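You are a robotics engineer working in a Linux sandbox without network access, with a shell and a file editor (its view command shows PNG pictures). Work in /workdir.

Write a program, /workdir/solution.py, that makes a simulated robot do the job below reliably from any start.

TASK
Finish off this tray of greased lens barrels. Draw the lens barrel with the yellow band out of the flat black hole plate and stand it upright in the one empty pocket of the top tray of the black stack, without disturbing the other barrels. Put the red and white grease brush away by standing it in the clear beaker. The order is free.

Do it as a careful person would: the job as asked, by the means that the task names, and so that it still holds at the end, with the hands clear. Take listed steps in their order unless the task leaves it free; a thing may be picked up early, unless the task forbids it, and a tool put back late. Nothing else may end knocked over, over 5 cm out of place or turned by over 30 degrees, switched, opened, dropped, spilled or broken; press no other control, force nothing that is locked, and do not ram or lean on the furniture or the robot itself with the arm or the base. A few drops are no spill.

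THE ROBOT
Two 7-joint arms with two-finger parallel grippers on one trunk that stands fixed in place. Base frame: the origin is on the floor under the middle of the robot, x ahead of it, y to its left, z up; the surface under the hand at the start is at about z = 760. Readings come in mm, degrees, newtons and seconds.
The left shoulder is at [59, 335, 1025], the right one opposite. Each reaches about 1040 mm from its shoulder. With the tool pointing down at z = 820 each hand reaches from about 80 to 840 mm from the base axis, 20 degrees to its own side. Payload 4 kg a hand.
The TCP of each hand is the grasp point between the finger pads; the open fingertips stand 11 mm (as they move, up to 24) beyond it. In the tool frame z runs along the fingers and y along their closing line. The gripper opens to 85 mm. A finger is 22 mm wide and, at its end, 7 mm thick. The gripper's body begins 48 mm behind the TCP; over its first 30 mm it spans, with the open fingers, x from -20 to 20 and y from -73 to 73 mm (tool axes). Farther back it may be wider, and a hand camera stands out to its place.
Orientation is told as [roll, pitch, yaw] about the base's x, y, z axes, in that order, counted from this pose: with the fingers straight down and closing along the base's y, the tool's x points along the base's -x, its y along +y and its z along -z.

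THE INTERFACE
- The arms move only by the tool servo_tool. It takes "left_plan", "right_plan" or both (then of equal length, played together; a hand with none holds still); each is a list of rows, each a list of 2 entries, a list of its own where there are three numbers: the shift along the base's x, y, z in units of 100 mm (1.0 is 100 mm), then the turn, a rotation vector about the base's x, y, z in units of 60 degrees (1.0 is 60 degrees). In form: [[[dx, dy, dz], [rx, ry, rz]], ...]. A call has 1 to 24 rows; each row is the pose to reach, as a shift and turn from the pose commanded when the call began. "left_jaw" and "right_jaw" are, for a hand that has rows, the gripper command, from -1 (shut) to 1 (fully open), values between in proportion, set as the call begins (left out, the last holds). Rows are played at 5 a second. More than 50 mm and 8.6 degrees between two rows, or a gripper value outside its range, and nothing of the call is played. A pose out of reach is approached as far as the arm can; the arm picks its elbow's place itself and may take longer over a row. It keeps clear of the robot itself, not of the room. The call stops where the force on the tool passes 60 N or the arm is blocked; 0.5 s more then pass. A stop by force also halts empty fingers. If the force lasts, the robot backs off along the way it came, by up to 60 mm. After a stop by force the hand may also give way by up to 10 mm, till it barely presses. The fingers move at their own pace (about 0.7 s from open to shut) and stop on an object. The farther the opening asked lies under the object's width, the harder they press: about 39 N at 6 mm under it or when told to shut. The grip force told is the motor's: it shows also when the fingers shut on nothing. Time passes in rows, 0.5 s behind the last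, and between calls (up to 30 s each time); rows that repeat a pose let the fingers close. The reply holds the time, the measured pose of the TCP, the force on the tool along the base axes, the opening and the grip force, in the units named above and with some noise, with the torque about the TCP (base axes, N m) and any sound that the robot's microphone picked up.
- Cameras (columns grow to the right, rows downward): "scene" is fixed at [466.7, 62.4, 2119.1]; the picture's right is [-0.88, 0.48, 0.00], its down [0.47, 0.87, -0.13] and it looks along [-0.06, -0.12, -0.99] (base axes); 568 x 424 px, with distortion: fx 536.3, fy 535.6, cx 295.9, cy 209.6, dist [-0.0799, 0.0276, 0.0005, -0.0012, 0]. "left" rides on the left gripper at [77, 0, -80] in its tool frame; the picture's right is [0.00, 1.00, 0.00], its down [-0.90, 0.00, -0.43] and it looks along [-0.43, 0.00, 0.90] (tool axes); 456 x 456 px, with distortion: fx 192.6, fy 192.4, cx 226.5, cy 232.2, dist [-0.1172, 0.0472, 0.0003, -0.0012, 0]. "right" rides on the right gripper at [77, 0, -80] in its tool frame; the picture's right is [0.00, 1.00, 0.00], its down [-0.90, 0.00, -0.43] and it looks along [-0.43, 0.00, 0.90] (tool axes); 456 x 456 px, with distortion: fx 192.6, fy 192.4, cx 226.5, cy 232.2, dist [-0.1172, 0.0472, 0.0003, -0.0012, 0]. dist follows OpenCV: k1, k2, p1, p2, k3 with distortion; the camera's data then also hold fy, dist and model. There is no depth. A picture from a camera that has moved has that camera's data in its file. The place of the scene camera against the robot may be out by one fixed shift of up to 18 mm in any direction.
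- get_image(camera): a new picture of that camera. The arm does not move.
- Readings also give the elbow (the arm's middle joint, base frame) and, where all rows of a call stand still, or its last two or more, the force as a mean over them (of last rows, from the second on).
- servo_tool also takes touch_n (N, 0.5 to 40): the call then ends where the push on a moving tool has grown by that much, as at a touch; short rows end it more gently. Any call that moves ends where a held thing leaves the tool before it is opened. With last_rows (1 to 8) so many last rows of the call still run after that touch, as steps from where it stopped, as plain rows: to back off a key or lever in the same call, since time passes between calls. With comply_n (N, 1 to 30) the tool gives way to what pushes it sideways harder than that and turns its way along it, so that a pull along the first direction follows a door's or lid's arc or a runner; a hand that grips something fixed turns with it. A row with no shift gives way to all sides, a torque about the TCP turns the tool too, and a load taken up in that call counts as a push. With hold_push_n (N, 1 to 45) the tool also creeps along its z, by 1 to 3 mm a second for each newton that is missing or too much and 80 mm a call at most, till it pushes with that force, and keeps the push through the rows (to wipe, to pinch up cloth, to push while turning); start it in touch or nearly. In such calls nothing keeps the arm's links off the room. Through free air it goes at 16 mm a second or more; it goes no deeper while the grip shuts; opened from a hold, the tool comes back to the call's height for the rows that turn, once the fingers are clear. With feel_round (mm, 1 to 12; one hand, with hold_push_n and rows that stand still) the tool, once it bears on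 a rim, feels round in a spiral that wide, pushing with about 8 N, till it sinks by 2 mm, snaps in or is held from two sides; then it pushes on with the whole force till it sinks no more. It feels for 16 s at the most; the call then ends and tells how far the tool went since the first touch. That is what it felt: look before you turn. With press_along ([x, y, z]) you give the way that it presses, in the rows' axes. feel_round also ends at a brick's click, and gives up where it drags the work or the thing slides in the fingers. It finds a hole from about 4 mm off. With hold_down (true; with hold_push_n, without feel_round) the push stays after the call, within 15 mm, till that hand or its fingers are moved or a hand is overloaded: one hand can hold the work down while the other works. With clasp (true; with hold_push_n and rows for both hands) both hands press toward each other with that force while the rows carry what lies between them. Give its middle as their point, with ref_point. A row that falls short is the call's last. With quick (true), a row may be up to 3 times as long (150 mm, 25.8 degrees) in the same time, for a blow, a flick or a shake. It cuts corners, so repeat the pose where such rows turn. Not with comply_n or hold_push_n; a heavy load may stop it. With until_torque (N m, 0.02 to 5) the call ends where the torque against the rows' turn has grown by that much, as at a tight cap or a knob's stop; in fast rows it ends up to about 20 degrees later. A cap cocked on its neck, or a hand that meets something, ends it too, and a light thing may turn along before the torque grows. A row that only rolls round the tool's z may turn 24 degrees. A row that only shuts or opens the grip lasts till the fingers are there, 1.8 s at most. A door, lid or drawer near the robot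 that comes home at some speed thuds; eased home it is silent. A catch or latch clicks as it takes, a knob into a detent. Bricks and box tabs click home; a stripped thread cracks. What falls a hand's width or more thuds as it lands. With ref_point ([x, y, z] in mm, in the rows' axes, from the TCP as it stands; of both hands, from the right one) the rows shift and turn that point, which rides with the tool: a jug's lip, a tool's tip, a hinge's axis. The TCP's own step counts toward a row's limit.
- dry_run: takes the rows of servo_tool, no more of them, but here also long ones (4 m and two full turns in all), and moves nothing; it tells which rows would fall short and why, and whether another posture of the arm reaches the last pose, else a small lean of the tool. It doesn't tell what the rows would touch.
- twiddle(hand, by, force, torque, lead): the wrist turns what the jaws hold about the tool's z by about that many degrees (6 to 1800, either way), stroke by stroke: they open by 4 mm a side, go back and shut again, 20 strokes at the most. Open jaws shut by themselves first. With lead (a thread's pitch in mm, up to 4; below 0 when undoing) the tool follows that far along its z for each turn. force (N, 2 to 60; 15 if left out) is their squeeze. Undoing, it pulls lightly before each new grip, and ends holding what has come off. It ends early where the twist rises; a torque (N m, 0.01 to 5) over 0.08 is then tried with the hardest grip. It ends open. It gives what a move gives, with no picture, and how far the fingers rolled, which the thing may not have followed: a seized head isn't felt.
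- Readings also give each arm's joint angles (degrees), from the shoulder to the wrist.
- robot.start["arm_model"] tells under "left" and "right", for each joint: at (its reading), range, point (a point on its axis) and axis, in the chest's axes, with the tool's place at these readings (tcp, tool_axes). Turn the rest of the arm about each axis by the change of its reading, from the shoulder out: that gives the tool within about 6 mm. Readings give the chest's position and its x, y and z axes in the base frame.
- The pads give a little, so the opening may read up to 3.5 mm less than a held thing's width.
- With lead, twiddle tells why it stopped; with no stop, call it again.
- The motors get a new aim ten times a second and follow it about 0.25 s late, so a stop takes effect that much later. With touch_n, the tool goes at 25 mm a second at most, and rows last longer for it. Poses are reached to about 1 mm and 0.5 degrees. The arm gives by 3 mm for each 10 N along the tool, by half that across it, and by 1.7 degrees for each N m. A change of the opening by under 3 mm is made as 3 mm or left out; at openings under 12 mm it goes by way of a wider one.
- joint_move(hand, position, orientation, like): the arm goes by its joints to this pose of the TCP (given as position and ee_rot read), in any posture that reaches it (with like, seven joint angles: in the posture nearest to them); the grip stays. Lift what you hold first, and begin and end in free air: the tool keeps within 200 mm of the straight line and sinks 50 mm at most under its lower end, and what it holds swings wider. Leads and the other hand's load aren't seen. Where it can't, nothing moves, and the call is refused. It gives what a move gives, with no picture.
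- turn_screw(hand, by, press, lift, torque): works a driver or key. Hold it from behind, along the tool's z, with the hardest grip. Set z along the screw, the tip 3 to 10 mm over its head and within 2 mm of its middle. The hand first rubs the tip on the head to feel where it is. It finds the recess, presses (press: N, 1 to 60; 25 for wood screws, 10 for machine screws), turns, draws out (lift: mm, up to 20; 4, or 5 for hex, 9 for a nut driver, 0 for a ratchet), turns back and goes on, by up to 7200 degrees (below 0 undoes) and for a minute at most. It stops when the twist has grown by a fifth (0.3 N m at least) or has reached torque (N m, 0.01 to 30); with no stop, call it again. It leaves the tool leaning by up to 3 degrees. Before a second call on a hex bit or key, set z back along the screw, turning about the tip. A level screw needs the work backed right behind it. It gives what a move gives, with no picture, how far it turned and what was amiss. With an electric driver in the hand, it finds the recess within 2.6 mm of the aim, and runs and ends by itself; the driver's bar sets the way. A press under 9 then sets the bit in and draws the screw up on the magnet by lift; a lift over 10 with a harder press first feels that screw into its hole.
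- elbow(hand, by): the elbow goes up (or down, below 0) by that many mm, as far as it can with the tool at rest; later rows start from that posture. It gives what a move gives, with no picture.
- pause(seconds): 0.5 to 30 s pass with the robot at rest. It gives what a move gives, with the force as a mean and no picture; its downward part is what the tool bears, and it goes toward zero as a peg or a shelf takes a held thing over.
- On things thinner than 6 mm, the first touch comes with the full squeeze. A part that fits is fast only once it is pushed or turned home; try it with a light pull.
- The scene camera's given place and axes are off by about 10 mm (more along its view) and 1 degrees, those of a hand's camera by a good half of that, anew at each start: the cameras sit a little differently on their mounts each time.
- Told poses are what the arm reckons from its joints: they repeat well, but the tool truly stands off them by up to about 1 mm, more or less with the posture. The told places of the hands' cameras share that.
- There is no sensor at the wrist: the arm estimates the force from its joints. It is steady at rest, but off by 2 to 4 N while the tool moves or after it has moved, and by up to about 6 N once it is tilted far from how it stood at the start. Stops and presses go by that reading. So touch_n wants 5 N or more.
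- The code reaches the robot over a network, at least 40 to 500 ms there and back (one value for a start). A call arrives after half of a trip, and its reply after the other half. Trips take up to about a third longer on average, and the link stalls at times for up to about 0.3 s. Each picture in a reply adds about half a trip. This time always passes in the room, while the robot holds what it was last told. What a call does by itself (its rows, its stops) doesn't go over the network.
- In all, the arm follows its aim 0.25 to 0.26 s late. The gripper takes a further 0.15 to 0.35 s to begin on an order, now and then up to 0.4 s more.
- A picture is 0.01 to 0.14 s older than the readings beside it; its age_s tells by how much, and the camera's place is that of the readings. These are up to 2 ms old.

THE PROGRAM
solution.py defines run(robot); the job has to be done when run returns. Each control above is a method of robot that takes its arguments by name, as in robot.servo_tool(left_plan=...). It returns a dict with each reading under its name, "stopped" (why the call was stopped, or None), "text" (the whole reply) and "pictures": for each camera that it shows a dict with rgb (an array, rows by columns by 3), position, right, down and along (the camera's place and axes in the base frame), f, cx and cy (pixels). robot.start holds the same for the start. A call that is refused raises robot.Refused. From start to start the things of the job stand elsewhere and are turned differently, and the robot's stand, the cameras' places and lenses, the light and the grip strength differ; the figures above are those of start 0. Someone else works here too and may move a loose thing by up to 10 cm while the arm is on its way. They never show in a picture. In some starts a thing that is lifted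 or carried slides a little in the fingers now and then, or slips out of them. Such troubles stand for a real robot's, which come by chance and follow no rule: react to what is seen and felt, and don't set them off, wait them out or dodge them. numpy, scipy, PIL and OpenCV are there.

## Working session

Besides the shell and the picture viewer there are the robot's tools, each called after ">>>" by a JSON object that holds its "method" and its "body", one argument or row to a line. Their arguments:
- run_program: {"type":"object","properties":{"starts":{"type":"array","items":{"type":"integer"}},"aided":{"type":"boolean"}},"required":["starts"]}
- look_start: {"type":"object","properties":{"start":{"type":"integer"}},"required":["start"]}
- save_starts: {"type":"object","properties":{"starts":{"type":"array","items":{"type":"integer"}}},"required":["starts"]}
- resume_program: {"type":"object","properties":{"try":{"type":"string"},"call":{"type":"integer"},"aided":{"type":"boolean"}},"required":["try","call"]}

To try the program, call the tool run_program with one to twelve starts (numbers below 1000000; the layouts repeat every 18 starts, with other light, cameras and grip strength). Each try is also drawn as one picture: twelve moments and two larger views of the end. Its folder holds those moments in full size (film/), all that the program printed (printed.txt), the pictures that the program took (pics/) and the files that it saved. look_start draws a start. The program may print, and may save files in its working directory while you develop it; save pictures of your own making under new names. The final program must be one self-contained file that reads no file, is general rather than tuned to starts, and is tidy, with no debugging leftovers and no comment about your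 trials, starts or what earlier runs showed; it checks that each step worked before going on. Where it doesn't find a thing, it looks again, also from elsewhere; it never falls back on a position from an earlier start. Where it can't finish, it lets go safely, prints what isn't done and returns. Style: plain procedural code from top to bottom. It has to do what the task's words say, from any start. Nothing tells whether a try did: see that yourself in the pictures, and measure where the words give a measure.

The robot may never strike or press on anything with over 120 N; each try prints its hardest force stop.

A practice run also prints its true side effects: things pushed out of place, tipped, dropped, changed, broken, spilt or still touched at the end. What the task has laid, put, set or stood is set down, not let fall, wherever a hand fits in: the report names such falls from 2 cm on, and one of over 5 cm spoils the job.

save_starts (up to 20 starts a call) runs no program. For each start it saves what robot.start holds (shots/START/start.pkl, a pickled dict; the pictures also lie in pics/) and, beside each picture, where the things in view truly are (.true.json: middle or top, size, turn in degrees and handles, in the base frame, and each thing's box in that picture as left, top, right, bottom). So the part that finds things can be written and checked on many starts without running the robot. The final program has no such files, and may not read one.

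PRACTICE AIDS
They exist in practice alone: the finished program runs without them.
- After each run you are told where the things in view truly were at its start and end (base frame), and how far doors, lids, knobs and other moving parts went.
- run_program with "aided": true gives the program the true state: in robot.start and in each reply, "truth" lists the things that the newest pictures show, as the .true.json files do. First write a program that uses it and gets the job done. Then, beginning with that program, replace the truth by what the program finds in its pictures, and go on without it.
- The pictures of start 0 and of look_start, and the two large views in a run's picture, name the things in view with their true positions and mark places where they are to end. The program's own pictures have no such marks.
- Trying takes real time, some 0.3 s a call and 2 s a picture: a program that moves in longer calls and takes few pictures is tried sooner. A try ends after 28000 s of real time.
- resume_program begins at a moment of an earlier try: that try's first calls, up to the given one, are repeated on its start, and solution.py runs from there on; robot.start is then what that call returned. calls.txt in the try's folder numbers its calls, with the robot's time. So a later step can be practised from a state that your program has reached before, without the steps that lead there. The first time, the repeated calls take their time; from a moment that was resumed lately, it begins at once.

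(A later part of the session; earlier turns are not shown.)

```bash
cd /workdir && ls && cat build.sh && wc -l p_*.py devwrap.py dev.py && cat p_head.py p_cam.py p_cal.py
```

```text
aid1.py
aid2.py
aid3.py
aid4.py
base.py
build.sh
cams.py
dev.py
devwrap.py
lsheet.py
mounts.pkl
p_cal.py
p_cam.py
p_head.py
p_job1.py
p_job2.py
p_move.py
p_see1.py
p_see2.py
p_see3.py
pics
runs
sheet.py
shots
solution.py
start0
t_bar.py
t_cal.py
t_col.py
t_find.py
t_grip.py
t_hand.py
t_lag.py
t_map.py
t_plan.py
t_plan2.py
t_prof.py
t_ring.py
t_ring2.py
t_syn.py
t_x.py
tab.py
v
#!/bin/bash
# build.sh [extra dev files]  -> solution.py
cd /workdir
python3 - "$@" <<'PY'
import sys
parts=[open(f+'.py').read().strip('\n') for f in ['p_head','p_cam','p_cal','p_see1','p_see2','p_see3','p_move','p_job1','p_job2']]
s='\n\n\n'.join(parts)+'\n'
for f in sys.argv[1:]: s+=open(f).read()
open('solution.py','w').write(s)
compile(s,'solution.py','exec')
PY
   71 p_cal.py
   88 p_cam.py
   22 p_head.py
  186 p_job1.py
  123 p_job2.py
  160 p_move.py
  112 p_see1.py
   57 p_see2.py
   65 p_see3.py
   82 devwrap.py
   27 dev.py
  993 total
"""Seat the lens barrel with the yellow band in the top tray, and stand the grease brush in the beaker.

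Lengths are in mm and angles in degrees, in the base frame. The left hand moves the barrel, the right one the brush.
"""
from itertools import combinations, islice, product

import cv2
import numpy as np
from scipy.optimize import least_squares
from scipy.spatial.transform import Rotation

UP = np.array([0.0, 0.0, 1.0])
SHOULDER = np.array([59.0, 335.0, 1025.0])
CAMERA_PLACE = np.array([77.0, 0.0, -80.0])
FINGER_ROW = 252

TABLE, MAT, TRAY_TOP = 760.0, 772.0, 872.0
BARREL_HALF, BARREL_RADIUS, LENS_RADIUS, BAND_MIDDLE = 18.0, 12.0, 10.7, 7.0
BEAKER_FLOOR, BEAKER_RIM, BEAKER_RADIUS = 764.0, 854.0, 34.5

SAFE_HEIGHT, CARRY_HEIGHT = 980.0, 940.0
ATTEMPTS = 10
def unit(v):
    v = np.asarray(v, float)
    return v / np.maximum(np.linalg.norm(v, axis=-1, keepdims=True), 1e-9)


def heading(degrees):
    a = np.radians(degrees)
    return np.stack([np.cos(a), np.sin(a), np.zeros_like(a)], -1)


def bearing(v):
    return np.degrees(np.arctan2(v[1], v[0]))


def at_height(point, z):
    return np.array([point[0], point[1], z], float)


def camera(pic, mount=np.zeros(6)):
    """A picture with its colour maps and its pose, corrected by the mount's error (shift, turn)."""
    axes = Rotation.from_matrix(np.column_stack([pic["right"], pic["down"], pic["along"]])).as_matrix()
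    r, g, b = cv2.split(np.asarray(pic["rgb"], np.float32))
    top = np.maximum(np.maximum(r, g), b)
    return {
        "pic": pic,
        "place": np.array(pic["position"], float) + axes @ mount[:3],
        "axes": axes @ Rotation.from_rotvec(mount[3:], degrees=True).as_matrix(),
        "lens": np.array([[pic["f"], 0, pic["cx"]], [0, pic["fy"], pic["cy"]], [0, 0, 1.0]]),
        "dist": np.array(pic["dist"], float),
        "light": np.log(0.3 * r + 0.45 * g + 0.25 * b + 12),
        "bright": np.sqrt(0.6 * r + 0.3 * g + 0.1 * b),
        "yellow": np.clip((np.minimum(r, g) - b - 2) / (top + 15) / 0.35, 0, 1),
        "red": np.clip((r - np.maximum(g, b) - 2 * np.maximum(g - b - 5, 0)) / (top + 15), 0, 1),
        "white": np.clip(np.minimum(np.minimum(r, g), b) / 200, 0, 1),
        "glass": np.clip((b - 1.3 * np.maximum(r - b, 0) - 25) / 45, 0, 1),
        "dark": np.clip((90 - top) / 50, 0, 1),
    }


def project(cam, points):
    """Pixels of points in the base frame; points out of sight get (-99, -99)."""
    q = ((points - cam["place"]) @ cam["axes"]).astype(np.float32)
    depth = np.maximum(q[..., 2], 1e-3)
    x, y = q[..., 0] / depth, q[..., 1] / depth
    seen = (q[..., 2] > 1) & (x * x + y * y < 3.2)
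    r2 = np.minimum(x * x + y * y, 3.2)
    k1, k2, p1, p2, k3 = cam["dist"].tolist()
    (fx, _, cx), (_, fy, cy), _ = cam["lens"].tolist()
    radial = 1 + r2 * (k1 + r2 * (k2 + r2 * k3))
    u = (x * radial + 2 * p1 * x * y + p2 * (r2 + 2 * x * x)) * fx + cx
    v = (y * radial + p1 * (r2 + 2 * y * y) + 2 * p2 * x * y) * fy + cy
    return np.where(seen[..., None], np.stack([u, v], -1), np.float32(-99))


def in_sight(pixels):
    """Whether pixels of a hand camera lie in the picture and clear of the fingers."""
    return (pixels[..., 0] > 1) & (pixels[..., 0] < 454) & (pixels[..., 1] > 1) & (pixels[..., 1] < FINGER_ROW)


def rays(cam, pixels):
    flat = cv2.undistortPointsIter(np.asarray(pixels, float).reshape(-1, 1, 2), cam["lens"], cam["dist"],
                                   None, None, (cv2.TERM_CRITERIA_COUNT, 30, 0)).reshape(-1, 2)
    return unit(np.column_stack([flat, np.ones(len(flat))]) @ cam["axes"].T)


def sample(cam, colour, points):
    """A colour map at points of the base frame, which come as (n, m, 3)."""
    return cv2.remap(cam[colour], project(cam, points), None, cv2.INTER_LINEAR)


def plan_view(cam, colour, centre, half, step):
    """A colour map as seen from straight above on the level of centre; rows run along x."""
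    ticks = np.arange(-half, half + step / 2, step)
    points = centre + np.stack(np.meshgrid(ticks, ticks, [0.0], indexing="ij"), -1)[:, :, 0]
    pixels = project(cam, points)
    return cv2.remap(cam[colour], pixels, None, cv2.INTER_LINEAR, borderMode=cv2.BORDER_REPLICATE), in_sight(pixels), points


def best_fit(score, start, spread, rounds=10, count=80):
    """The values near start that get the highest score, by a shrinking random search."""
    rng = np.random.default_rng(0)
    mean, spread = np.array(start, float), np.array(spread, float)
    for _ in range(rounds):
        noise = rng.normal(size=(count // 2, len(mean)))
        tries = mean + np.vstack([noise, -noise]) * spread
        best = tries[np.argsort(-score(tries))[:count // 6]]
        mean, spread = best.mean(0), 0.4 * spread + 0.6 * best.std(0)
    return mean, score(mean[None])[0]
def track_features(cams, centre):
    """Corners on the bench, matched between the plan views of several pictures."""
    half, patch, reach = 260, 12, 22
    flats = []
    for cam in cams:
        flat, seen, points = plan_view(cam, "bright", centre, half, 1.0)
        seen &= unit(cam["place"] - points)[..., 2] > 0.6
        seen = cv2.erode(seen.astype(np.uint8), np.ones((2 * patch + 3,) * 2), borderValue=0)
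        flats.append((cv2.GaussianBlur(flat, (0, 0), 1.0), seen))
    tracks = []
    taken = np.ones_like(flats[0][1])
    for i, (flat, seen) in enumerate(flats[:-1]):
        corners = cv2.goodFeaturesToTrack(flat, 120, 0.004, 9, mask=seen & taken, blockSize=7)
        for col, row in ([] if corners is None else corners.reshape(-1, 2).astype(int)):
            model = flat[row - patch:row + patch + 1, col - patch:col + patch + 1]
            track = [(i, row, col)]
            for j, (other, other_seen) in enumerate(flats):
                top, left = row - patch - reach, col - patch - reach
                if j == i or min(top, left) < 0 or max(top, left) + 2 * (patch + reach) > 2 * half or not other_seen[row, col]:
                    continue
                area = other[top:top + 2 * (patch + reach) + 1, left:left + 2 * (patch + reach) + 1]
                fit = cv2.matchTemplate(area, model, cv2.TM_CCOEFF_NORMED)
                a, b = np.unravel_index(fit.argmax(), fit.shape)
                if fit[a, b] < 0.88 or min(a, b) == 0 or max(a, b) == 2 * reach or not other_seen[row + a - reach, col + b - reach]:
                    continue
                near = fit[a - 1:a + 2, b - 1:b + 2].astype(float)
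                cross = (near[2, 2] + near[0, 0] - near[2, 0] - near[0, 2]) / 4
                bend = np.array([[near[2, 1] + near[0, 1] - 2 * near[1, 1], cross], [cross, near[1, 2] + near[1, 0] - 2 * near[1, 1]]])
                if np.linalg.eigvalsh(bend)[1] > -0.004:
                    continue
                step = -np.linalg.solve(bend, [(near[2, 1] - near[0, 1]) / 2, (near[1, 2] - near[1, 0]) / 2])
                track.append((j, row + a - reach + step[0], col + b - reach + step[1]))
            if len(track) >= 3:
                tracks.append(track)
                for _, r, c in track:
                    cv2.circle(taken, (int(c), int(r)), 6, 0, -1)
    sights = np.zeros((len(tracks), len(cams), 3))
    for k, track in enumerate(tracks):
        for j, row, col in track:
            spot = centre + [row - half, col - half, 0]
            sights[k, j] = unit(spot - cams[j]["place"]) @ cams[j]["axes"]
    return sights


def fit_mount(cams, sights):
    """The mount's error that makes the rays of each feature meet."""
    places = np.array([cam["place"] for cam in cams])
    axes = np.array([cam["axes"] for cam in cams])
    used = np.linalg.norm(sights, axis=2) > 0

    def misses(params, weight):
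        turn = Rotation.from_rotvec(params[3:6], degrees=True).as_matrix()
        origin = places + axes @ params[:3] + params[6:].reshape(-1, 3)
        d = np.einsum("jab,kjb->kja", axes @ turn, sights)
        across = (np.eye(3) - d[..., :, None] * d[..., None, :]) * weight[..., None, None]
        point = np.linalg.solve(across.sum(1) + 1e-9 * np.eye(3), np.einsum("kjab,jb->ka", across, origin)[..., None])[..., 0]
        off = point[:, None] - origin
        depth = (off * d).sum(2, keepdims=True)
        return (off - d * depth) * 280 / np.maximum(depth, 50), point

    spread = np.r_[5.0, 5.0, 7.0, [0.5] * 3, [0.2] * (3 * len(cams))]
    params = np.zeros(len(spread))
    weight = used * 1.0
    for soft in (3.0, 2.0, 1.0, 0.6, 0.4, 0.4):
        miss, point = misses(params, weight)
        level = (point[:, 2] > 750) & (point[:, 2] < 790)
        weight = used * np.where(level, 1.0, 0.01)[:, None] / (1 + (np.linalg.norm(miss, axis=2) / soft) ** 2) ** 2
        root = np.sqrt(weight)[..., None]
        params = least_squares(lambda p: np.r_[(misses(p, weight)[0] * root)[used].ravel() / 0.25, p / spread],
                               params, method="lm", max_nfev=3 * (len(params) + 1)).x
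    return params[:6]
```

```bash
cd /workdir && cat p_see1.py p_see2.py p_see3.py
```

```text
def barrel_surface():
    """Even samples of a barrel about its middle, axis z: colour, level, weight, points, normals, area."""
    parts = []
    for colour, level, weight, low, high, radius, count in [
            ("yellow", 0.4, 2.0, 2.0, 12.0, BARREL_RADIUS, 170),
            ("dark", 0.6, 0.7, 12.5, 17.5, BARREL_RADIUS - 0.5, 60),
            ("dark", 0.75, 0.5, -16.0, 1.0, BARREL_RADIUS - 1.0, 90),
            ("glass", 0.5, 1.2, BARREL_HALF, BARREL_HALF, LENS_RADIUS, 110)]:
        share = (np.arange(count) + 0.5) / count
        out = heading(137.508 * np.arange(count))
        if high > low:
            points, normals, area = radius * out + np.outer(low + share * (high - low), UP), out, 2 * radius * (high - low)
        else:
            points, normals, area = radius * np.sqrt(share)[:, None] * out + high * UP, np.tile(UP, (count, 1)), radius ** 2
        parts.append((colour, level, weight, points, normals, area / count / 100))
    return parts


BARREL_SURFACE = barrel_surface()


def barrel_match(cams, centres, axes):
    """For each pose: how well the barrel's parts show their colours, and how much of each is seen."""
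    axes = unit(axes)
    side = unit(np.cross(axes, [0.58, 0.57, -0.58]))
    frames = np.stack([side, np.cross(axes, side), axes], 1)
    shown = np.zeros((len(centres), len(BARREL_SURFACE)))
    area = shown + 1e-9
    for cam in cams:
        sight = np.einsum("nab,nb->na", frames, unit(cam["place"] - centres))
        for i, (colour, _, _, points, normals, patch) in enumerate(BARREL_SURFACE):
            facing = np.maximum(sight @ normals.T, 0) * patch
            shown[:, i] += (facing * sample(cam, colour, centres[:, None] + points @ frames)).sum(1)
            area[:, i] += facing.sum(1)
    return shown / area, area / len(cams)


def barrel_score(cams, centres, axes):
    shown, area = barrel_match(cams, centres, axes)
    level, weight = np.array([part[1:3] for part in BARREL_SURFACE]).T
    return ((shown - level) * weight * area).sum(1)


def blobs(mask):
    """The pixels of each patch of a mask, above the fingers."""
    count, labels = cv2.connectedComponents(mask[:FINGER_ROW + 10].astype(np.uint8))
    found = [np.argwhere(labels == i)[:, ::-1].astype(float) for i in range(1, count)]
    return [pixels for pixels in found if len(pixels) >= 6]


def meet(cam_a, rays_a, cam_b, rays_b):
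    """Where pairs of rays come nearest to each other, and by how much they miss."""
    gap, cos = cam_b["place"] - cam_a["place"], (rays_a * rays_b).sum(-1)
    on_a, on_b = rays_a @ gap, rays_b @ gap
    sin2 = np.maximum(1 - cos ** 2, 1e-4)
    a = cam_a["place"] + rays_a * ((on_a - cos * on_b) / sin2)[..., None]
    b = cam_b["place"] + rays_b * ((cos * on_a - on_b) / sin2)[..., None]
    return (a + b) / 2, np.linalg.norm(a - b, axis=-1)


def band_spots(cams):
    """Places over the bench where two pictures agree on a small yellow patch beside something dark."""
    sights = []
    for cam in cams:
        beside_dark = cv2.dilate(cam["dark"], np.ones((7, 7))) > 0.6
        patches = [p for p in blobs(cv2.blur(cam["yellow"], (2, 2)) > 0.55) if np.ptp(p, axis=0).max() < 48
                   and beside_dark[tuple(p.T[::-1].astype(int))].mean() > 0.4]
        sights.append([rays(cam, p.mean(0))[0] for p in patches])
    spots = []
    for i, j in combinations(range(len(cams)), 2):
        for ray_a, ray_b in product(sights[i], sights[j]):
            spot, miss = meet(cams[i], ray_a, cams[j], ray_b)
            if miss < 14 and TABLE - 10 < spot[2] < TRAY_TOP + 55 and all(np.linalg.norm(spot - s) > 12 for s in spots):
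                spots.append(spot)
    return spots


def shows_barrel(cam, centre, axis):
    band, _, body, _ = barrel_match([cam], centre[None], axis[None])[0][0]
    return band > 0.42 and body > 0.5


def fit_barrel(cams, centre, axis, shift, turn):
    """The pose near the given one that suits the pictures best: middle, axis, score."""
    best, score = best_fit(lambda q: barrel_score(cams, q[:, :3] - BAND_MIDDLE * unit(q[:, 3:]), q[:, 3:]),
                           np.r_[centre + BAND_MIDDLE * axis, axis], np.r_[np.ones(3) * shift, np.ones(3) * turn], 12)
    return best[:3] - BAND_MIDDLE * unit(best[3:]), unit(best[3:]), score


def find_barrel(cams):
    """The banded barrel's middle and its axis toward the lens, however it stands or lies; None if not seen."""
    axes = np.repeat(np.vstack([UP, -UP, heading(np.arange(0, 360, 30))]), 30, axis=0)
    jitter = np.random.default_rng(0).normal(size=axes.shape) * 4
    found = []
    for spot in band_spots(cams):
        seeing = [cam for cam in cams if in_sight(project(cam, spot))] or cams
        centres = spot - 8 * np.mean([unit(cam["place"] - spot) for cam in seeing], 0) + jitter - BAND_MIDDLE * axes
        scores = barrel_score(seeing, centres, axes).reshape(-1, 30)
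        for k in np.argsort(-scores.max(1))[:3]:
            start = 30 * k + scores[k].argmax()
            centre, axis, score = fit_barrel(seeing, centres[start], axes[start], 3, 0.2)
            clear = [cam for cam in seeing if shows_barrel(cam, centre, axis)]
            if len(clear) >= 2:
                found.append((score * len(seeing), centre, axis, clear))
    if not found:
        return None
    _, centre, axis, clear = max(found, key=lambda f: f[0])
    if abs(axis[2]) > 0.97:
        return fit_barrel(clear, centre, UP * np.sign(axis[2]), 1.5, 0)[:2]
    if abs(axis[2]) < 0.2:
        return fit_barrel(clear, centre, unit(axis * [1, 1, 0]), 1.5, np.array([0.08, 0.08, 0]))[:2]
    return fit_barrel(clear, centre, axis, 1.5, 0.08)[:2]
# Level rings to look for: height, colour map, radius, kind and the contrast that counts as faint.
MAT_LENS = (MAT + 35, "glass", 11.4, "light disc", 0.015)
TRAY_LENS = (TRAY_TOP + 17, "light", 11.3, "light disc", 0.03)
POCKET = (TRAY_TOP, "light", 13.7, "dark disc", 0.015)
RIM = (BEAKER_RIM, "light", BEAKER_RADIUS, "dark line", 0.004)


def ring_votes(cams, ring, centre, half, step):
    """How well the pictures show a level ring about each point of a square, and those points."""
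    level, colour, radius, kind, faint = ring
    edge = int(radius / step) + 3
    x, y = np.mgrid[-edge:edge + 1, -edge:edge + 1] * step
    line = np.maximum(1 - np.abs(np.hypot(x, y) - radius) / step, 0)
    line /= line.sum()
    angle = np.arctan2(y, x) * (2 if kind == "dark line" else 1)
    votes = count = 0
    for cam in cams:
        flat, seen, points = plan_view(cam, colour, at_height(centre, level), (int(half / step) + edge) * step, step)
        a, b = np.gradient(cv2.GaussianBlur(flat, (0, 0), 1.2 / step), step)
        if kind == "dark line":
            (xx, xy), yy = np.gradient(a, step), np.gradient(b, step, axis=1)
            a, b = (xx - yy) * (xx + yy > 0), 2 * xy * (xx + yy > 0)
        weight = seen * (-1 if kind == "light disc" else 1) / (np.hypot(a, b) + faint)
        votes = votes + cv2.filter2D(a * weight, -1, line * np.cos(angle)) + cv2.filter2D(b * weight, -1, line * np.sin(angle))
        count = count + cv2.filter2D(seen * 1.0, -1, line)
    inner = np.s_[edge:-edge, edge:-edge]
    return votes[inner] / np.maximum(count[inner], 0.85 * min(len(cams), 2)), points[inner]


def find_rings(cams, ring, least):
    """The middles of all such rings below the cameras, the clearest first."""
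    votes, points = ring_votes(cams, ring, np.mean([cam["place"] for cam in cams], 0), 360, 1.25)
    peaks = (votes >= cv2.dilate(votes, np.ones((19, 19)))) & (votes > least)
    return points[peaks][np.argsort(-votes[peaks])]


def measure_ring(cams, ring, near):
    """The exact middle of the ring near a point, and how clear it is."""
    votes, points = ring_votes(cams, ring, near, 6.0, 0.4)
    weight = np.maximum(votes - votes.max() + 0.08, 0)
    return (points * weight[..., None]).sum((0, 1)) / weight.sum(), votes.max()


def find_tray(cams):
    """The empty pocket and the lens tops of the barrels round it; None if not seen."""
    tops = find_rings(cams, TRAY_LENS, 0.6)
    for pocket in find_rings(cams, POCKET, 0.65):
        apart = np.linalg.norm((tops - pocket)[:, :2], axis=1)
        if (apart < 55).sum() >= 2 and apart.min() > 35:
            return {"pocket": measure_ring(cams, POCKET, pocket)[0], "tops": tops[apart < 280]}
    return None


def find_beaker(cams):
    """The middle of the beaker's rim; None if not seen."""
    rims = find_rings(cams, RIM, 0.4)
    return measure_ring(cams, RIM, rims[0])[0] if len(rims) else None
# Stretches of the brush from its handle's tip: colour map, from, to, weight on the brush, weight beside it.
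BRUSH_STRIPES = [("red", 2, 8, 1.0, -1.0), ("red", 11, 91, -0.3, 0.0), ("white", 11, 91, 0.3, -0.3),
                 ("red", 94, 148, 1.0, -1.0), ("red", 86, 92, -1.0, 0.0), ("red", 150, 158, -1.0, 0.0),
                 ("yellow", 193, 209, 0.6, -0.6), ("yellow", 184, 191, -0.6, 0.0)]
BRUSH_GRIP = 122.0


def brush_match(cams, grips, axes):
    """For each pose: the colour of each stretch on the brush and beside it."""
    axes = unit(axes)
    shown = np.zeros((2, len(grips), len(BRUSH_STRIPES)))
    for cam in cams:
        side = unit(np.cross(axes, cam["place"] - grips))
        for i, (colour, first, last, _, _) in enumerate(BRUSH_STRIPES):
            line = grips[:, None] + np.linspace(first, last, 12)[:, None] * axes[:, None] - BRUSH_GRIP * axes[:, None]
            across = [sample(cam, colour, line + off * side[:, None]).mean(1) for off in (-2, 0, 2, -7, 7)]
            shown[:, :, i] += np.mean(across[:3], 0), np.mean(across[3:], 0)
    return shown / len(cams)


def brush_score(cams, grips, axes):
    first, last, on, beside = np.array([stripe[1:] for stripe in BRUSH_STRIPES]).T
    shown = brush_match(cams, grips, axes)
    return (shown[0] * on + shown[1] * beside) @ (last - first + 8) / 100


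def shows_brush(cam, grip, axis):
    on, beside = brush_match([cam], grip[None], axis[None])[:, 0]
    return on[3] > 0.25 and on[3] - beside[3] > 0.06 and on[1] < 0.6 * on[3] and (on[2] > 0.4 or on[6] > 0.4)


def fit_brush(cams, grip, axis, shift, turn):
    """The pose near the given one that suits the pictures best: grip point, axis, score."""
    best, score = best_fit(lambda q: brush_score(cams, q[:, :3], q[:, 3:]),
                           np.r_[grip, axis], np.r_[np.ones(3) * shift, np.ones(3) * turn], 12)
    return best[:3], unit(best[3:]), score


def find_brush(cams):
    """The brush's grip point and its axis toward the bristles, however it lies or leans; None if not seen."""
    sights = []
    for cam in cams:
        ridge = cv2.morphologyEx(cv2.GaussianBlur(cam["red"], (0, 0), 0.7), cv2.MORPH_TOPHAT, np.ones((13, 13)))
        sights.append([])
        for pixels in blobs((ridge > 0.07) & (ridge > 0.45 * cv2.dilate(ridge, np.ones((7, 7)))) & (cam["red"] > 0.25)):
            middle = pixels.mean(0)
            _, spread, ways = np.linalg.svd(pixels - middle, full_matrices=False)
            reach = (pixels - middle) @ ways[0]
            if spread[0] > 2.5 * spread[1] and np.ptp(reach) > 10:
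                sights[-1].append(rays(cam, middle + np.outer([reach.min(), reach.max()], ways[0])))
    guesses = []
    for i, j in combinations(range(len(cams)), 2):
        for rays_a, rays_b, order in product(sights[i], sights[j], (1, -1)):
            ends, miss = meet(cams[i], rays_a, cams[j], rays_b[::order])
            if miss.max() < 7 and 40 < np.linalg.norm(ends[1] - ends[0]) < 72 and TABLE - 15 < ends[:, 2].mean() < 950:
                guesses += [np.r_[ends.mean(0), way * unit(ends[1] - ends[0])] for way in (1, -1)]
    if not guesses:
        return None
    guesses = np.array(guesses)
    found = []
    for guess in guesses[np.argsort(-brush_score(cams, guesses[:, :3], guesses[:, 3:]))[:6]]:
        grip, axis, score = fit_brush(cams, guess[:3], guess[3:], 2.5, 0.06)
        if sum(shows_brush(cam, grip, axis) for cam in cams) >= 2:
            found.append((score, grip, axis))
    return max(found, key=lambda f: f[0])[1:] if found else None
```

```bash
cd /workdir && cat p_move.py p_job1.py
```

```text
# ---------------------------------------------------------------- Moving and looking

# Views as (turn away from the arm's reach, pitch, distance, aim to the side).
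NEAR_VIEWS = [(55, -18, 270, 0), (115, 30, 280, 0), (170, -15, 270, 0)]
FAR_VIEWS = [(130, 38, 290, 0), (180, 26, 270, 0), (230, 38, 290, 0)]
CALIBRATION_VIEWS = [(50, 0, 370, 0), (50, 0, 290, 0.4), (50, 0, 290, -0.4), (50, -25, 300, 0),
                     (100, -25, 300, 0), (110, 22, 290, 0), (165, 0, 300, 0.25), (165, -15, 300, -0.25)]
HOME_JOINTS = [-10, 12, 0, 88, 0, 80, 140]
WORK_SPOTS = {"left": np.array([530, 30, 768.0]), "right": np.array([530, -90, 768.0])}
BENCH_SPOTS = [np.array([x, y, MAT]) for x in (450, 760) for y in (-420, -170, 80, 330)]


def attitude(yaw, pitch, roll=0.0):
    """The tool's axes. The camera is on the side opposite to the yaw; a positive pitch lifts that side."""
    return Rotation.from_euler("xyz", [roll, pitch, yaw], degrees=True).as_matrix() * [-1, 1, -1]


def pose(tcp, yaw, pitch):
    return np.r_[tcp, yaw, pitch, 0.0]


def raised(start, by):
    return start + [0, 0, by, 0, 0, 0]


def raised_to(start, z):
    return raised(start, max(z - start[2], 0))


def note(arm, reply, yaw):
    """Keep a reply's readings of this arm. Its yaw counts on past a half turn, nearest to the given one."""
    roll, pitch, told = reply[arm["hand"] + "_ee_rot"]
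    arm["pose"] = np.r_[reply[arm["hand"] + "_position"], yaw + (told - yaw + 180) % 360 - 180, pitch, roll]
    arm["gap"] = reply[arm["hand"] + "_finger_gap"]


def new_arm(robot, hand):
    side = 1 if hand == "left" else -1
    arm = {"robot": robot, "hand": hand, "side": side, "shoulder": SHOULDER * [1, side, 1], "mount": np.zeros(6)}
    note(arm, robot.start, 0)
    return arm


def route(start, poses, step, turn):
    """Poses from start through the given ones, less than step (mm) and turn (degrees) apart."""
    way = [start]
    for goal in poses:
        change = goal - way[-1]
        count = int(max(np.linalg.norm(change[:3]) / step, np.linalg.norm(change[3:]) / turn)) + 1
        way += list(way[-1] + np.outer(np.arange(1, count + 1) / count, change))
    return way[1:]


def plan(arm, way):
    """The rows for these poses, as the argument that the robot takes."""
    rows, turn = [], np.zeros(3)
    for goal in way:
        short = Rotation.from_matrix(attitude(*goal[3:]) @ attitude(*arm["pose"][3:]).T).as_rotvec(degrees=True)
        turn = min(short, short - 360 * unit(short), key=lambda v: np.linalg.norm(v - turn))
        rows.append([((goal - arm["pose"])[:3] / 100).tolist(), (turn / 60).tolist()])
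    return {arm["hand"] + "_plan": rows}


def is_at(arm, goal):
    return np.abs(arm["pose"] - goal).max() < 3


def move(arm, *poses, step=45.0, gap=None, **options):
    """Go through the poses; whether the hand got there without a stop."""
    if gap is not None:
        options[arm["hand"] + "_jaw"] = gap / 42.5 - 1
    while poses:
        way = route(arm["pose"], poses, step, 7.8)
        part, poses = way[:21], way[21:]
        reply = arm["robot"].servo_tool(**plan(arm, part + part[-1:]), **options)
        note(arm, reply, part[-1][3])
        if reply["stopped"] or not is_at(arm, part[-1]):
            return False
    return True


def set_gap(arm, gap):
    still = [[[0, 0, 0], [0, 0, 0]]]
    reply = arm["robot"].servo_tool(**{arm["hand"] + "_plan": still, arm["hand"] + "_jaw": gap / 42.5 - 1})
    note(arm, reply, arm["pose"][3])


def can_reach(arm, *poses):
    way = route(arm["pose"], poses, 400, 50)
    try:
        return "every row is in reach" in arm["robot"].dry_run(**plan(arm, way))["text"]
    except arm["robot"].Refused:
        return False


def over_the_top(start, goal, height=SAFE_HEIGHT):
    """The way from one pose to another: straight up, across above the things, straight down."""
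    return [raised_to(end, height) for end in (start, goal) if end[2] < height - 2] + [goal]


def travel(arm, goal, gap=None):
    return move(arm, *over_the_top(arm["pose"], goal), gap=gap)


def park(arm):
    """Rise and go to the arm's own side, into a posture with the elbow up and the wrist unwound."""
    home = pose([450, 400 * arm["side"], 1100], 50 * arm["side"], 0)
    if is_at(arm, home):
        return
    if arm["pose"][2] < 1030:
        move(arm, raised_to(arm["pose"], 1040))
    try:
        reply = arm["robot"].joint_move(hand=arm["hand"], position=home[:3].tolist(),
                                        orientation=[0, 0, home[3]], like=HOME_JOINTS)
        note(arm, reply, home[3])
    except arm["robot"].Refused:
        move(arm, home)


def look(arm):
    return camera(arm["robot"].get_image(camera=arm["hand"])["pictures"][arm["hand"]], arm["mount"])


def view_pose(arm, spot, turn, pitch, distance, aside):
    """A pose above the things from which the camera sees the spot clear of the fingers."""
    yaw = bearing(spot - arm["shoulder"]) + arm["side"] * turn
    tcp = spot - attitude(yaw, pitch) @ (CAMERA_PLACE + distance * unit([-0.22, aside, 1]))
    return raised_to(pose(tcp, yaw, pitch), SAFE_HEIGHT)


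def look_round(arm, spot, views=None):
    if views is None:
        views = NEAR_VIEWS if np.linalg.norm((spot - arm["shoulder"])[:2]) < 640 else FAR_VIEWS
    poses = [view_pose(arm, spot, *view) for view in views]
    if abs(poses[-1][3] - arm["pose"][3]) < abs(poses[0][3] - arm["pose"][3]):
        poses.reverse()
    cams = []
    for goal in poses:
        travel(arm, goal)
        cams.append(look(arm))
    return cams


def calibrate(arm, spot):
    """Find how the hand's camera sits on its mount; gives the pictures taken for it."""
    cams = look_round(arm, spot, CALIBRATION_VIEWS)
    arm["mount"] = fit_mount(cams, track_features(cams, spot))
    return [camera(cam["pic"], arm["mount"]) for cam in cams]


def search(arm, find, near, cams=None):
    """What find makes of the pictures at hand, else of new ones: round near, then all over the arm's side."""
    spots = sorted((s for s in BENCH_SPOTS if arm["side"] * s[1] > -200), key=lambda s: np.linalg.norm(s - near))
    for spot in [near] * (2 if cams else 1) + spots:
        cams = cams or look_round(arm, spot)
        found = find(cams)
        if found is not None:
            return found, cams
        cams = None
    return None, None
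# ---------------------------------------------------------------- The barrel

BARREL_OPEN, BARREL_SHUT, BARREL_HELD = 38.0, 14.0, 17.0
MAP_CELLS, MAP_CELL = 1100, 2.0

# The hand as boxes in the tool frame: x from, x to, half width, z from, z to.
HAND_BOXES = [(-11, 11, BARREL_OPEN / 2 + 8, -14, 24), (-20, 20, 45, -28, -14), (-20, 20, 58, -42, -28),
              (-20, 20, 70, -100, -42), (-42, 42, 42, -240, -100), (-58, -30, 25, -125, -85), (20, 98, 16, -120, -80)]
HAND_POINTS = np.array([point for x0, x1, half, z0, z1 in HAND_BOXES for point in product(
    *[np.linspace(a, b, int((b - a) / 12) + 2) for a, b in [(x0, x1), (-half, half), (z0, z1)]])])


def map_cells(points):
    return np.clip(np.round(points[..., :2] / MAP_CELL) + MAP_CELLS // 2, 0, MAP_CELLS - 1).astype(np.int32)


def height_map(tray, others):
    """How high the stack and the other barrels stand, seen from above and with a margin."""
    heights = np.zeros((MAP_CELLS, MAP_CELLS), np.float32)
    middle, size, angle = cv2.minAreaRect(map_cells(np.vstack([tray["tops"], tray["pocket"]])))
    cv2.fillConvexPoly(heights, cv2.boxPoints((middle, np.add(size, 76 / MAP_CELL), angle)).astype(np.int32), TRAY_TOP - 3)
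    for top in list(others) + list(tray["tops"]):
        disc = cv2.circle(np.zeros_like(heights), map_cells(top).tolist(), int(16 / MAP_CELL), top[2] + 4, -1)
        heights = np.maximum(heights, disc)
    return heights.T


def is_clear(heights, hand):
    points = hand[:3] + HAND_POINTS @ attitude(*hand[3:]).T
    return (points[:, 2] > heights[tuple(map_cells(points).T)]).all()


def bare_spots(cams, near):
    """Places on the mat with nothing close by; roomy and near ones first."""
    plans = [plan_view(cam, "red", at_height(near, MAT), 320, 4.0) for cam in cams]
    bare = np.any([(flat > 0.2) & seen for flat, seen, _ in plans], 0)
    room = 4.0 * cv2.distanceTransform(np.pad(bare, 1).astype(np.uint8), cv2.DIST_L2, 5)[1:-1:4, 1:-1:4]
    spots = plans[0][2][::4, ::4][room > 36]
    return spots[np.argsort(np.linalg.norm(spots - near, axis=1) - 8 * room[room > 36])]


def hand_for(place, held, yaw, pitch):
    """The hand's pose that brings a point of the tool frame to this place."""
    return pose(place - attitude(yaw, pitch) @ held, yaw, pitch)


def barrel_in_fingers(upright):
    """Where the barrel's middle belongs in the tool frame, given the pitch at which it would stand upright.

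    The pads leave 20 mm of its far end free and reach 10.5 mm past its axis.
    """
    sin, cos = np.sin(np.radians(upright)), np.cos(np.radians(upright))
    way, sin, cos = -np.sign(sin * cos), abs(sin), abs(cos)
    return (np.array([way * sin, 0, cos]) * (11 * sin + 24 * cos + 2)
            + np.array([-way * cos, 0, sin]) * (11 * cos + 24 * sin - 10.5))


def barrel_grips(centre, axis, heights):
    """The free grips, each with where it can bring the barrel; the most useful first.

    Lean is how the barrel is then set on the mat (0 upright, 90 lying, 180 on its lens); None stands for the pocket.
    """
    yaws = np.arange(15, 300, 15) if abs(axis[2]) > 0.97 else (bearing(axis) + np.array([30, 210])) % 360 - 30
    grips = []
    for yaw, pitch in product(yaws, [0, *range(-45, 66, 10)]):
        x, _, z = axis @ attitude(yaw, pitch)
        upright = np.degrees(np.arctan2(x, -z))
        held = barrel_in_fingers(upright)
        take = hand_for(centre, held, yaw, pitch)
        if not is_clear(heights, take):
            continue
        for rank, lean in [(0, None), (1, 0), (2, 90), (2, -90), (3, 180)]:
            last = (upright - (lean or 0) + 180) % 360 - 180
            if abs(last) < 36 or (lean is not None and -46 < last < 66):
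                cost = 1000 * rank + abs(yaw - 30) / 10 + ((pitch - 10 * (rank > 0)) ** 2 + (last - 10 * (rank > 0)) ** 2) / 40
                grips.append({"cost": cost, "take": take, "held": held, "upright": upright, "lean": lean, "pitch": last})
    return sorted(grips, key=lambda grip: grip["cost"])


def plan_barrel(arm, centre, axis, pocket, spots, heights):
    """A grip that the arm can reach, with the place and the yaw for setting the barrel down; None if there is none."""
    for grip in barrel_grips(centre, axis, heights)[:60]:
        take, held, lean = grip["take"], grip["held"], grip["lean"]
        way_in = over_the_top(arm["pose"], take)
        if not can_reach(arm, *way_in):
            continue
        places = [pocket] if lean is None else spots + UP * (BARREL_RADIUS if abs(lean) == 90 else BARREL_HALF)
        yaws = sorted(range(30, 151, 15), key=lambda yaw: abs(yaw - (take[3] if lean is None else 90)))
        pitches = [grip["pitch"]] + ([] if lean is None else [0] if lean == 0 else [-35, 55])
        free = ((place, yaw) for place, yaw in product(places, yaws)
                if all(is_clear(heights, hand_for(place, held, yaw, pitch)) for pitch in pitches))
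        for place, yaw in islice(free, 8):
            if can_reach(arm, *way_in, *over_the_top(take, hand_for(place, held, yaw, grip["pitch"]), CARRY_HEIGHT)):
                return dict(grip, place=place, yaw=yaw)
    return None


def see_held_barrel(arm, cam, held, upright):
    """The barrel's top end in the tool frame and its upright pitch, as four numbers fitted near the given pose."""
    tcp, axes = arm["pose"][:3], attitude(*arm["pose"][3:])

    def score(tries):
        ways = heading(tries[:, 3] - 90)[:, [0, 2, 1]] @ axes.T
        return barrel_score([cam], tcp + tries[:, :3] @ axes.T - 12 * ways, ways)

    return best_fit(score, np.r_[held + 12 * heading(upright - 90)[[0, 2, 1]], upright], [2, 1, 2, 5], 12)[0]


def take_barrel(arm, centre, axis, grip):
    """Look at the barrel from close by and close the fingers on it; whether it is held."""
    if not travel(arm, raised(grip["take"], 38), gap=BARREL_OPEN):
        return False
    cam = look(arm)
    seen = fit_barrel([cam], centre, axis, np.array([2, 2, 0]), 0)[0]
    if not shows_barrel(cam, seen, axis) or np.linalg.norm(seen - centre) > 6:
        return False
    take = hand_for(seen, grip["held"], *grip["take"][3:5])
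    move(arm, raised(take, 30), take, step=4, touch_n=8)
    if np.abs(arm["pose"] - take).max() > 5:
        return False
    set_gap(arm, BARREL_SHUT)
    return BARREL_HELD < arm["gap"] < 2 * BARREL_RADIUS + 3


def lower_barrel(arm, goal):
    """Bring the barrel down by touch; whether it is still held and came all the way."""
    if move(arm, *over_the_top(arm["pose"], raised(goal, 26), CARRY_HEIGHT)) and arm["gap"] > BARREL_HELD:
        move(arm, raised(goal, -2.5), step=4, touch_n=6)
    return arm["gap"] > BARREL_HELD and np.abs(arm["pose"] - goal).max() < 6


def carry_barrel(arm, grip):
    """Take the held barrel to its place; if it won't go in there, back to where it was. Whether the place was as seen."""
    start, place, yaw, held, slid = arm["pose"], grip["place"], grip["yaw"], grip["held"], np.zeros(4)
    before = see_held_barrel(arm, look(arm), held, grip["upright"])
    hover = hand_for(place, held, yaw, grip["pitch"])
    if grip["lean"] is None:
        beside = [hover + np.r_[45 * heading(yaw + turn), 0, 0, 0] for turn in (-70, 70)]
        hover = min(beside, key=lambda hand: np.linalg.norm((hand - start)[:2]))
    move(arm, *over_the_top(start, raised_to(hover, CARRY_HEIGHT), CARRY_HEIGHT))
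    if arm["gap"] < BARREL_HELD:
        return True
    cam = look(arm)
    slid = see_held_barrel(arm, cam, held, grip["upright"]) - before
    slid *= np.abs(slid) > [2, np.inf, 2, 6]
    held = held + slid[:3] + 12 * (heading(grip["upright"] - 90) - heading(grip["upright"] + slid[3] - 90))[[0, 2, 1]]
    as_seen = True
    if grip["lean"] is None:
        place, clearness = measure_ring([cam], POCKET, place)
        as_seen = clearness > 0.7
    if not (as_seen and lower_barrel(arm, hand_for(place, held, yaw, min(grip["pitch"] + slid[3], 66)))):
        if arm["gap"] > BARREL_HELD:
            lower_barrel(arm, hand_for(start[:3] + attitude(*start[3:]) @ grip["held"], held, start[3], start[4] + slid[3]))
    return as_seen


def seat_barrel(arm):
    """Get the banded barrel into the empty pocket; gives what went wrong, or None."""
    near, tray = WORK_SPOTS["left"], None
    cams = calibrate(arm, near)
    others, tops = find_rings(cams, MAT_LENS, 0.52), find_rings(cams, TRAY_LENS, 0.6)
    tray_spot = np.median(tops, 0) if len(tops) else near
    for attempts_left in range(ATTEMPTS, -1, -1):
        barrel, cams = search(arm, find_barrel, near, cams)
        if barrel is None:
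            return "it was not found"
        centre, axis = barrel
        if tray and axis[2] > 0.97 and np.linalg.norm(centre - tray["pocket"]) < 7:
            return None
        if not attempts_left:
            return "every attempt failed"
        tray = tray or search(arm, find_tray, tray_spot)[0]
        if tray is None:
            return "the empty pocket was not found"
        others = np.vstack([others, find_rings(cams, MAT_LENS, 0.52)])
        others = others[np.linalg.norm((others - centre)[:, :2], axis=1) > 18]
        grip = plan_barrel(arm, centre, axis, tray["pocket"], bare_spots(cams, centre), height_map(tray, others))
        if grip is None:
            return "the hand has no room to take it"
        near, cams = centre, None
        if take_barrel(arm, centre, axis, grip):
            if not carry_barrel(arm, grip):
                tray = None
            near = arm["pose"][:3] + attitude(*arm["pose"][3:]) @ grip["held"]
            near[2] = min(near[2], TRAY_TOP)
        set_gap(arm, BARREL_OPEN)
```

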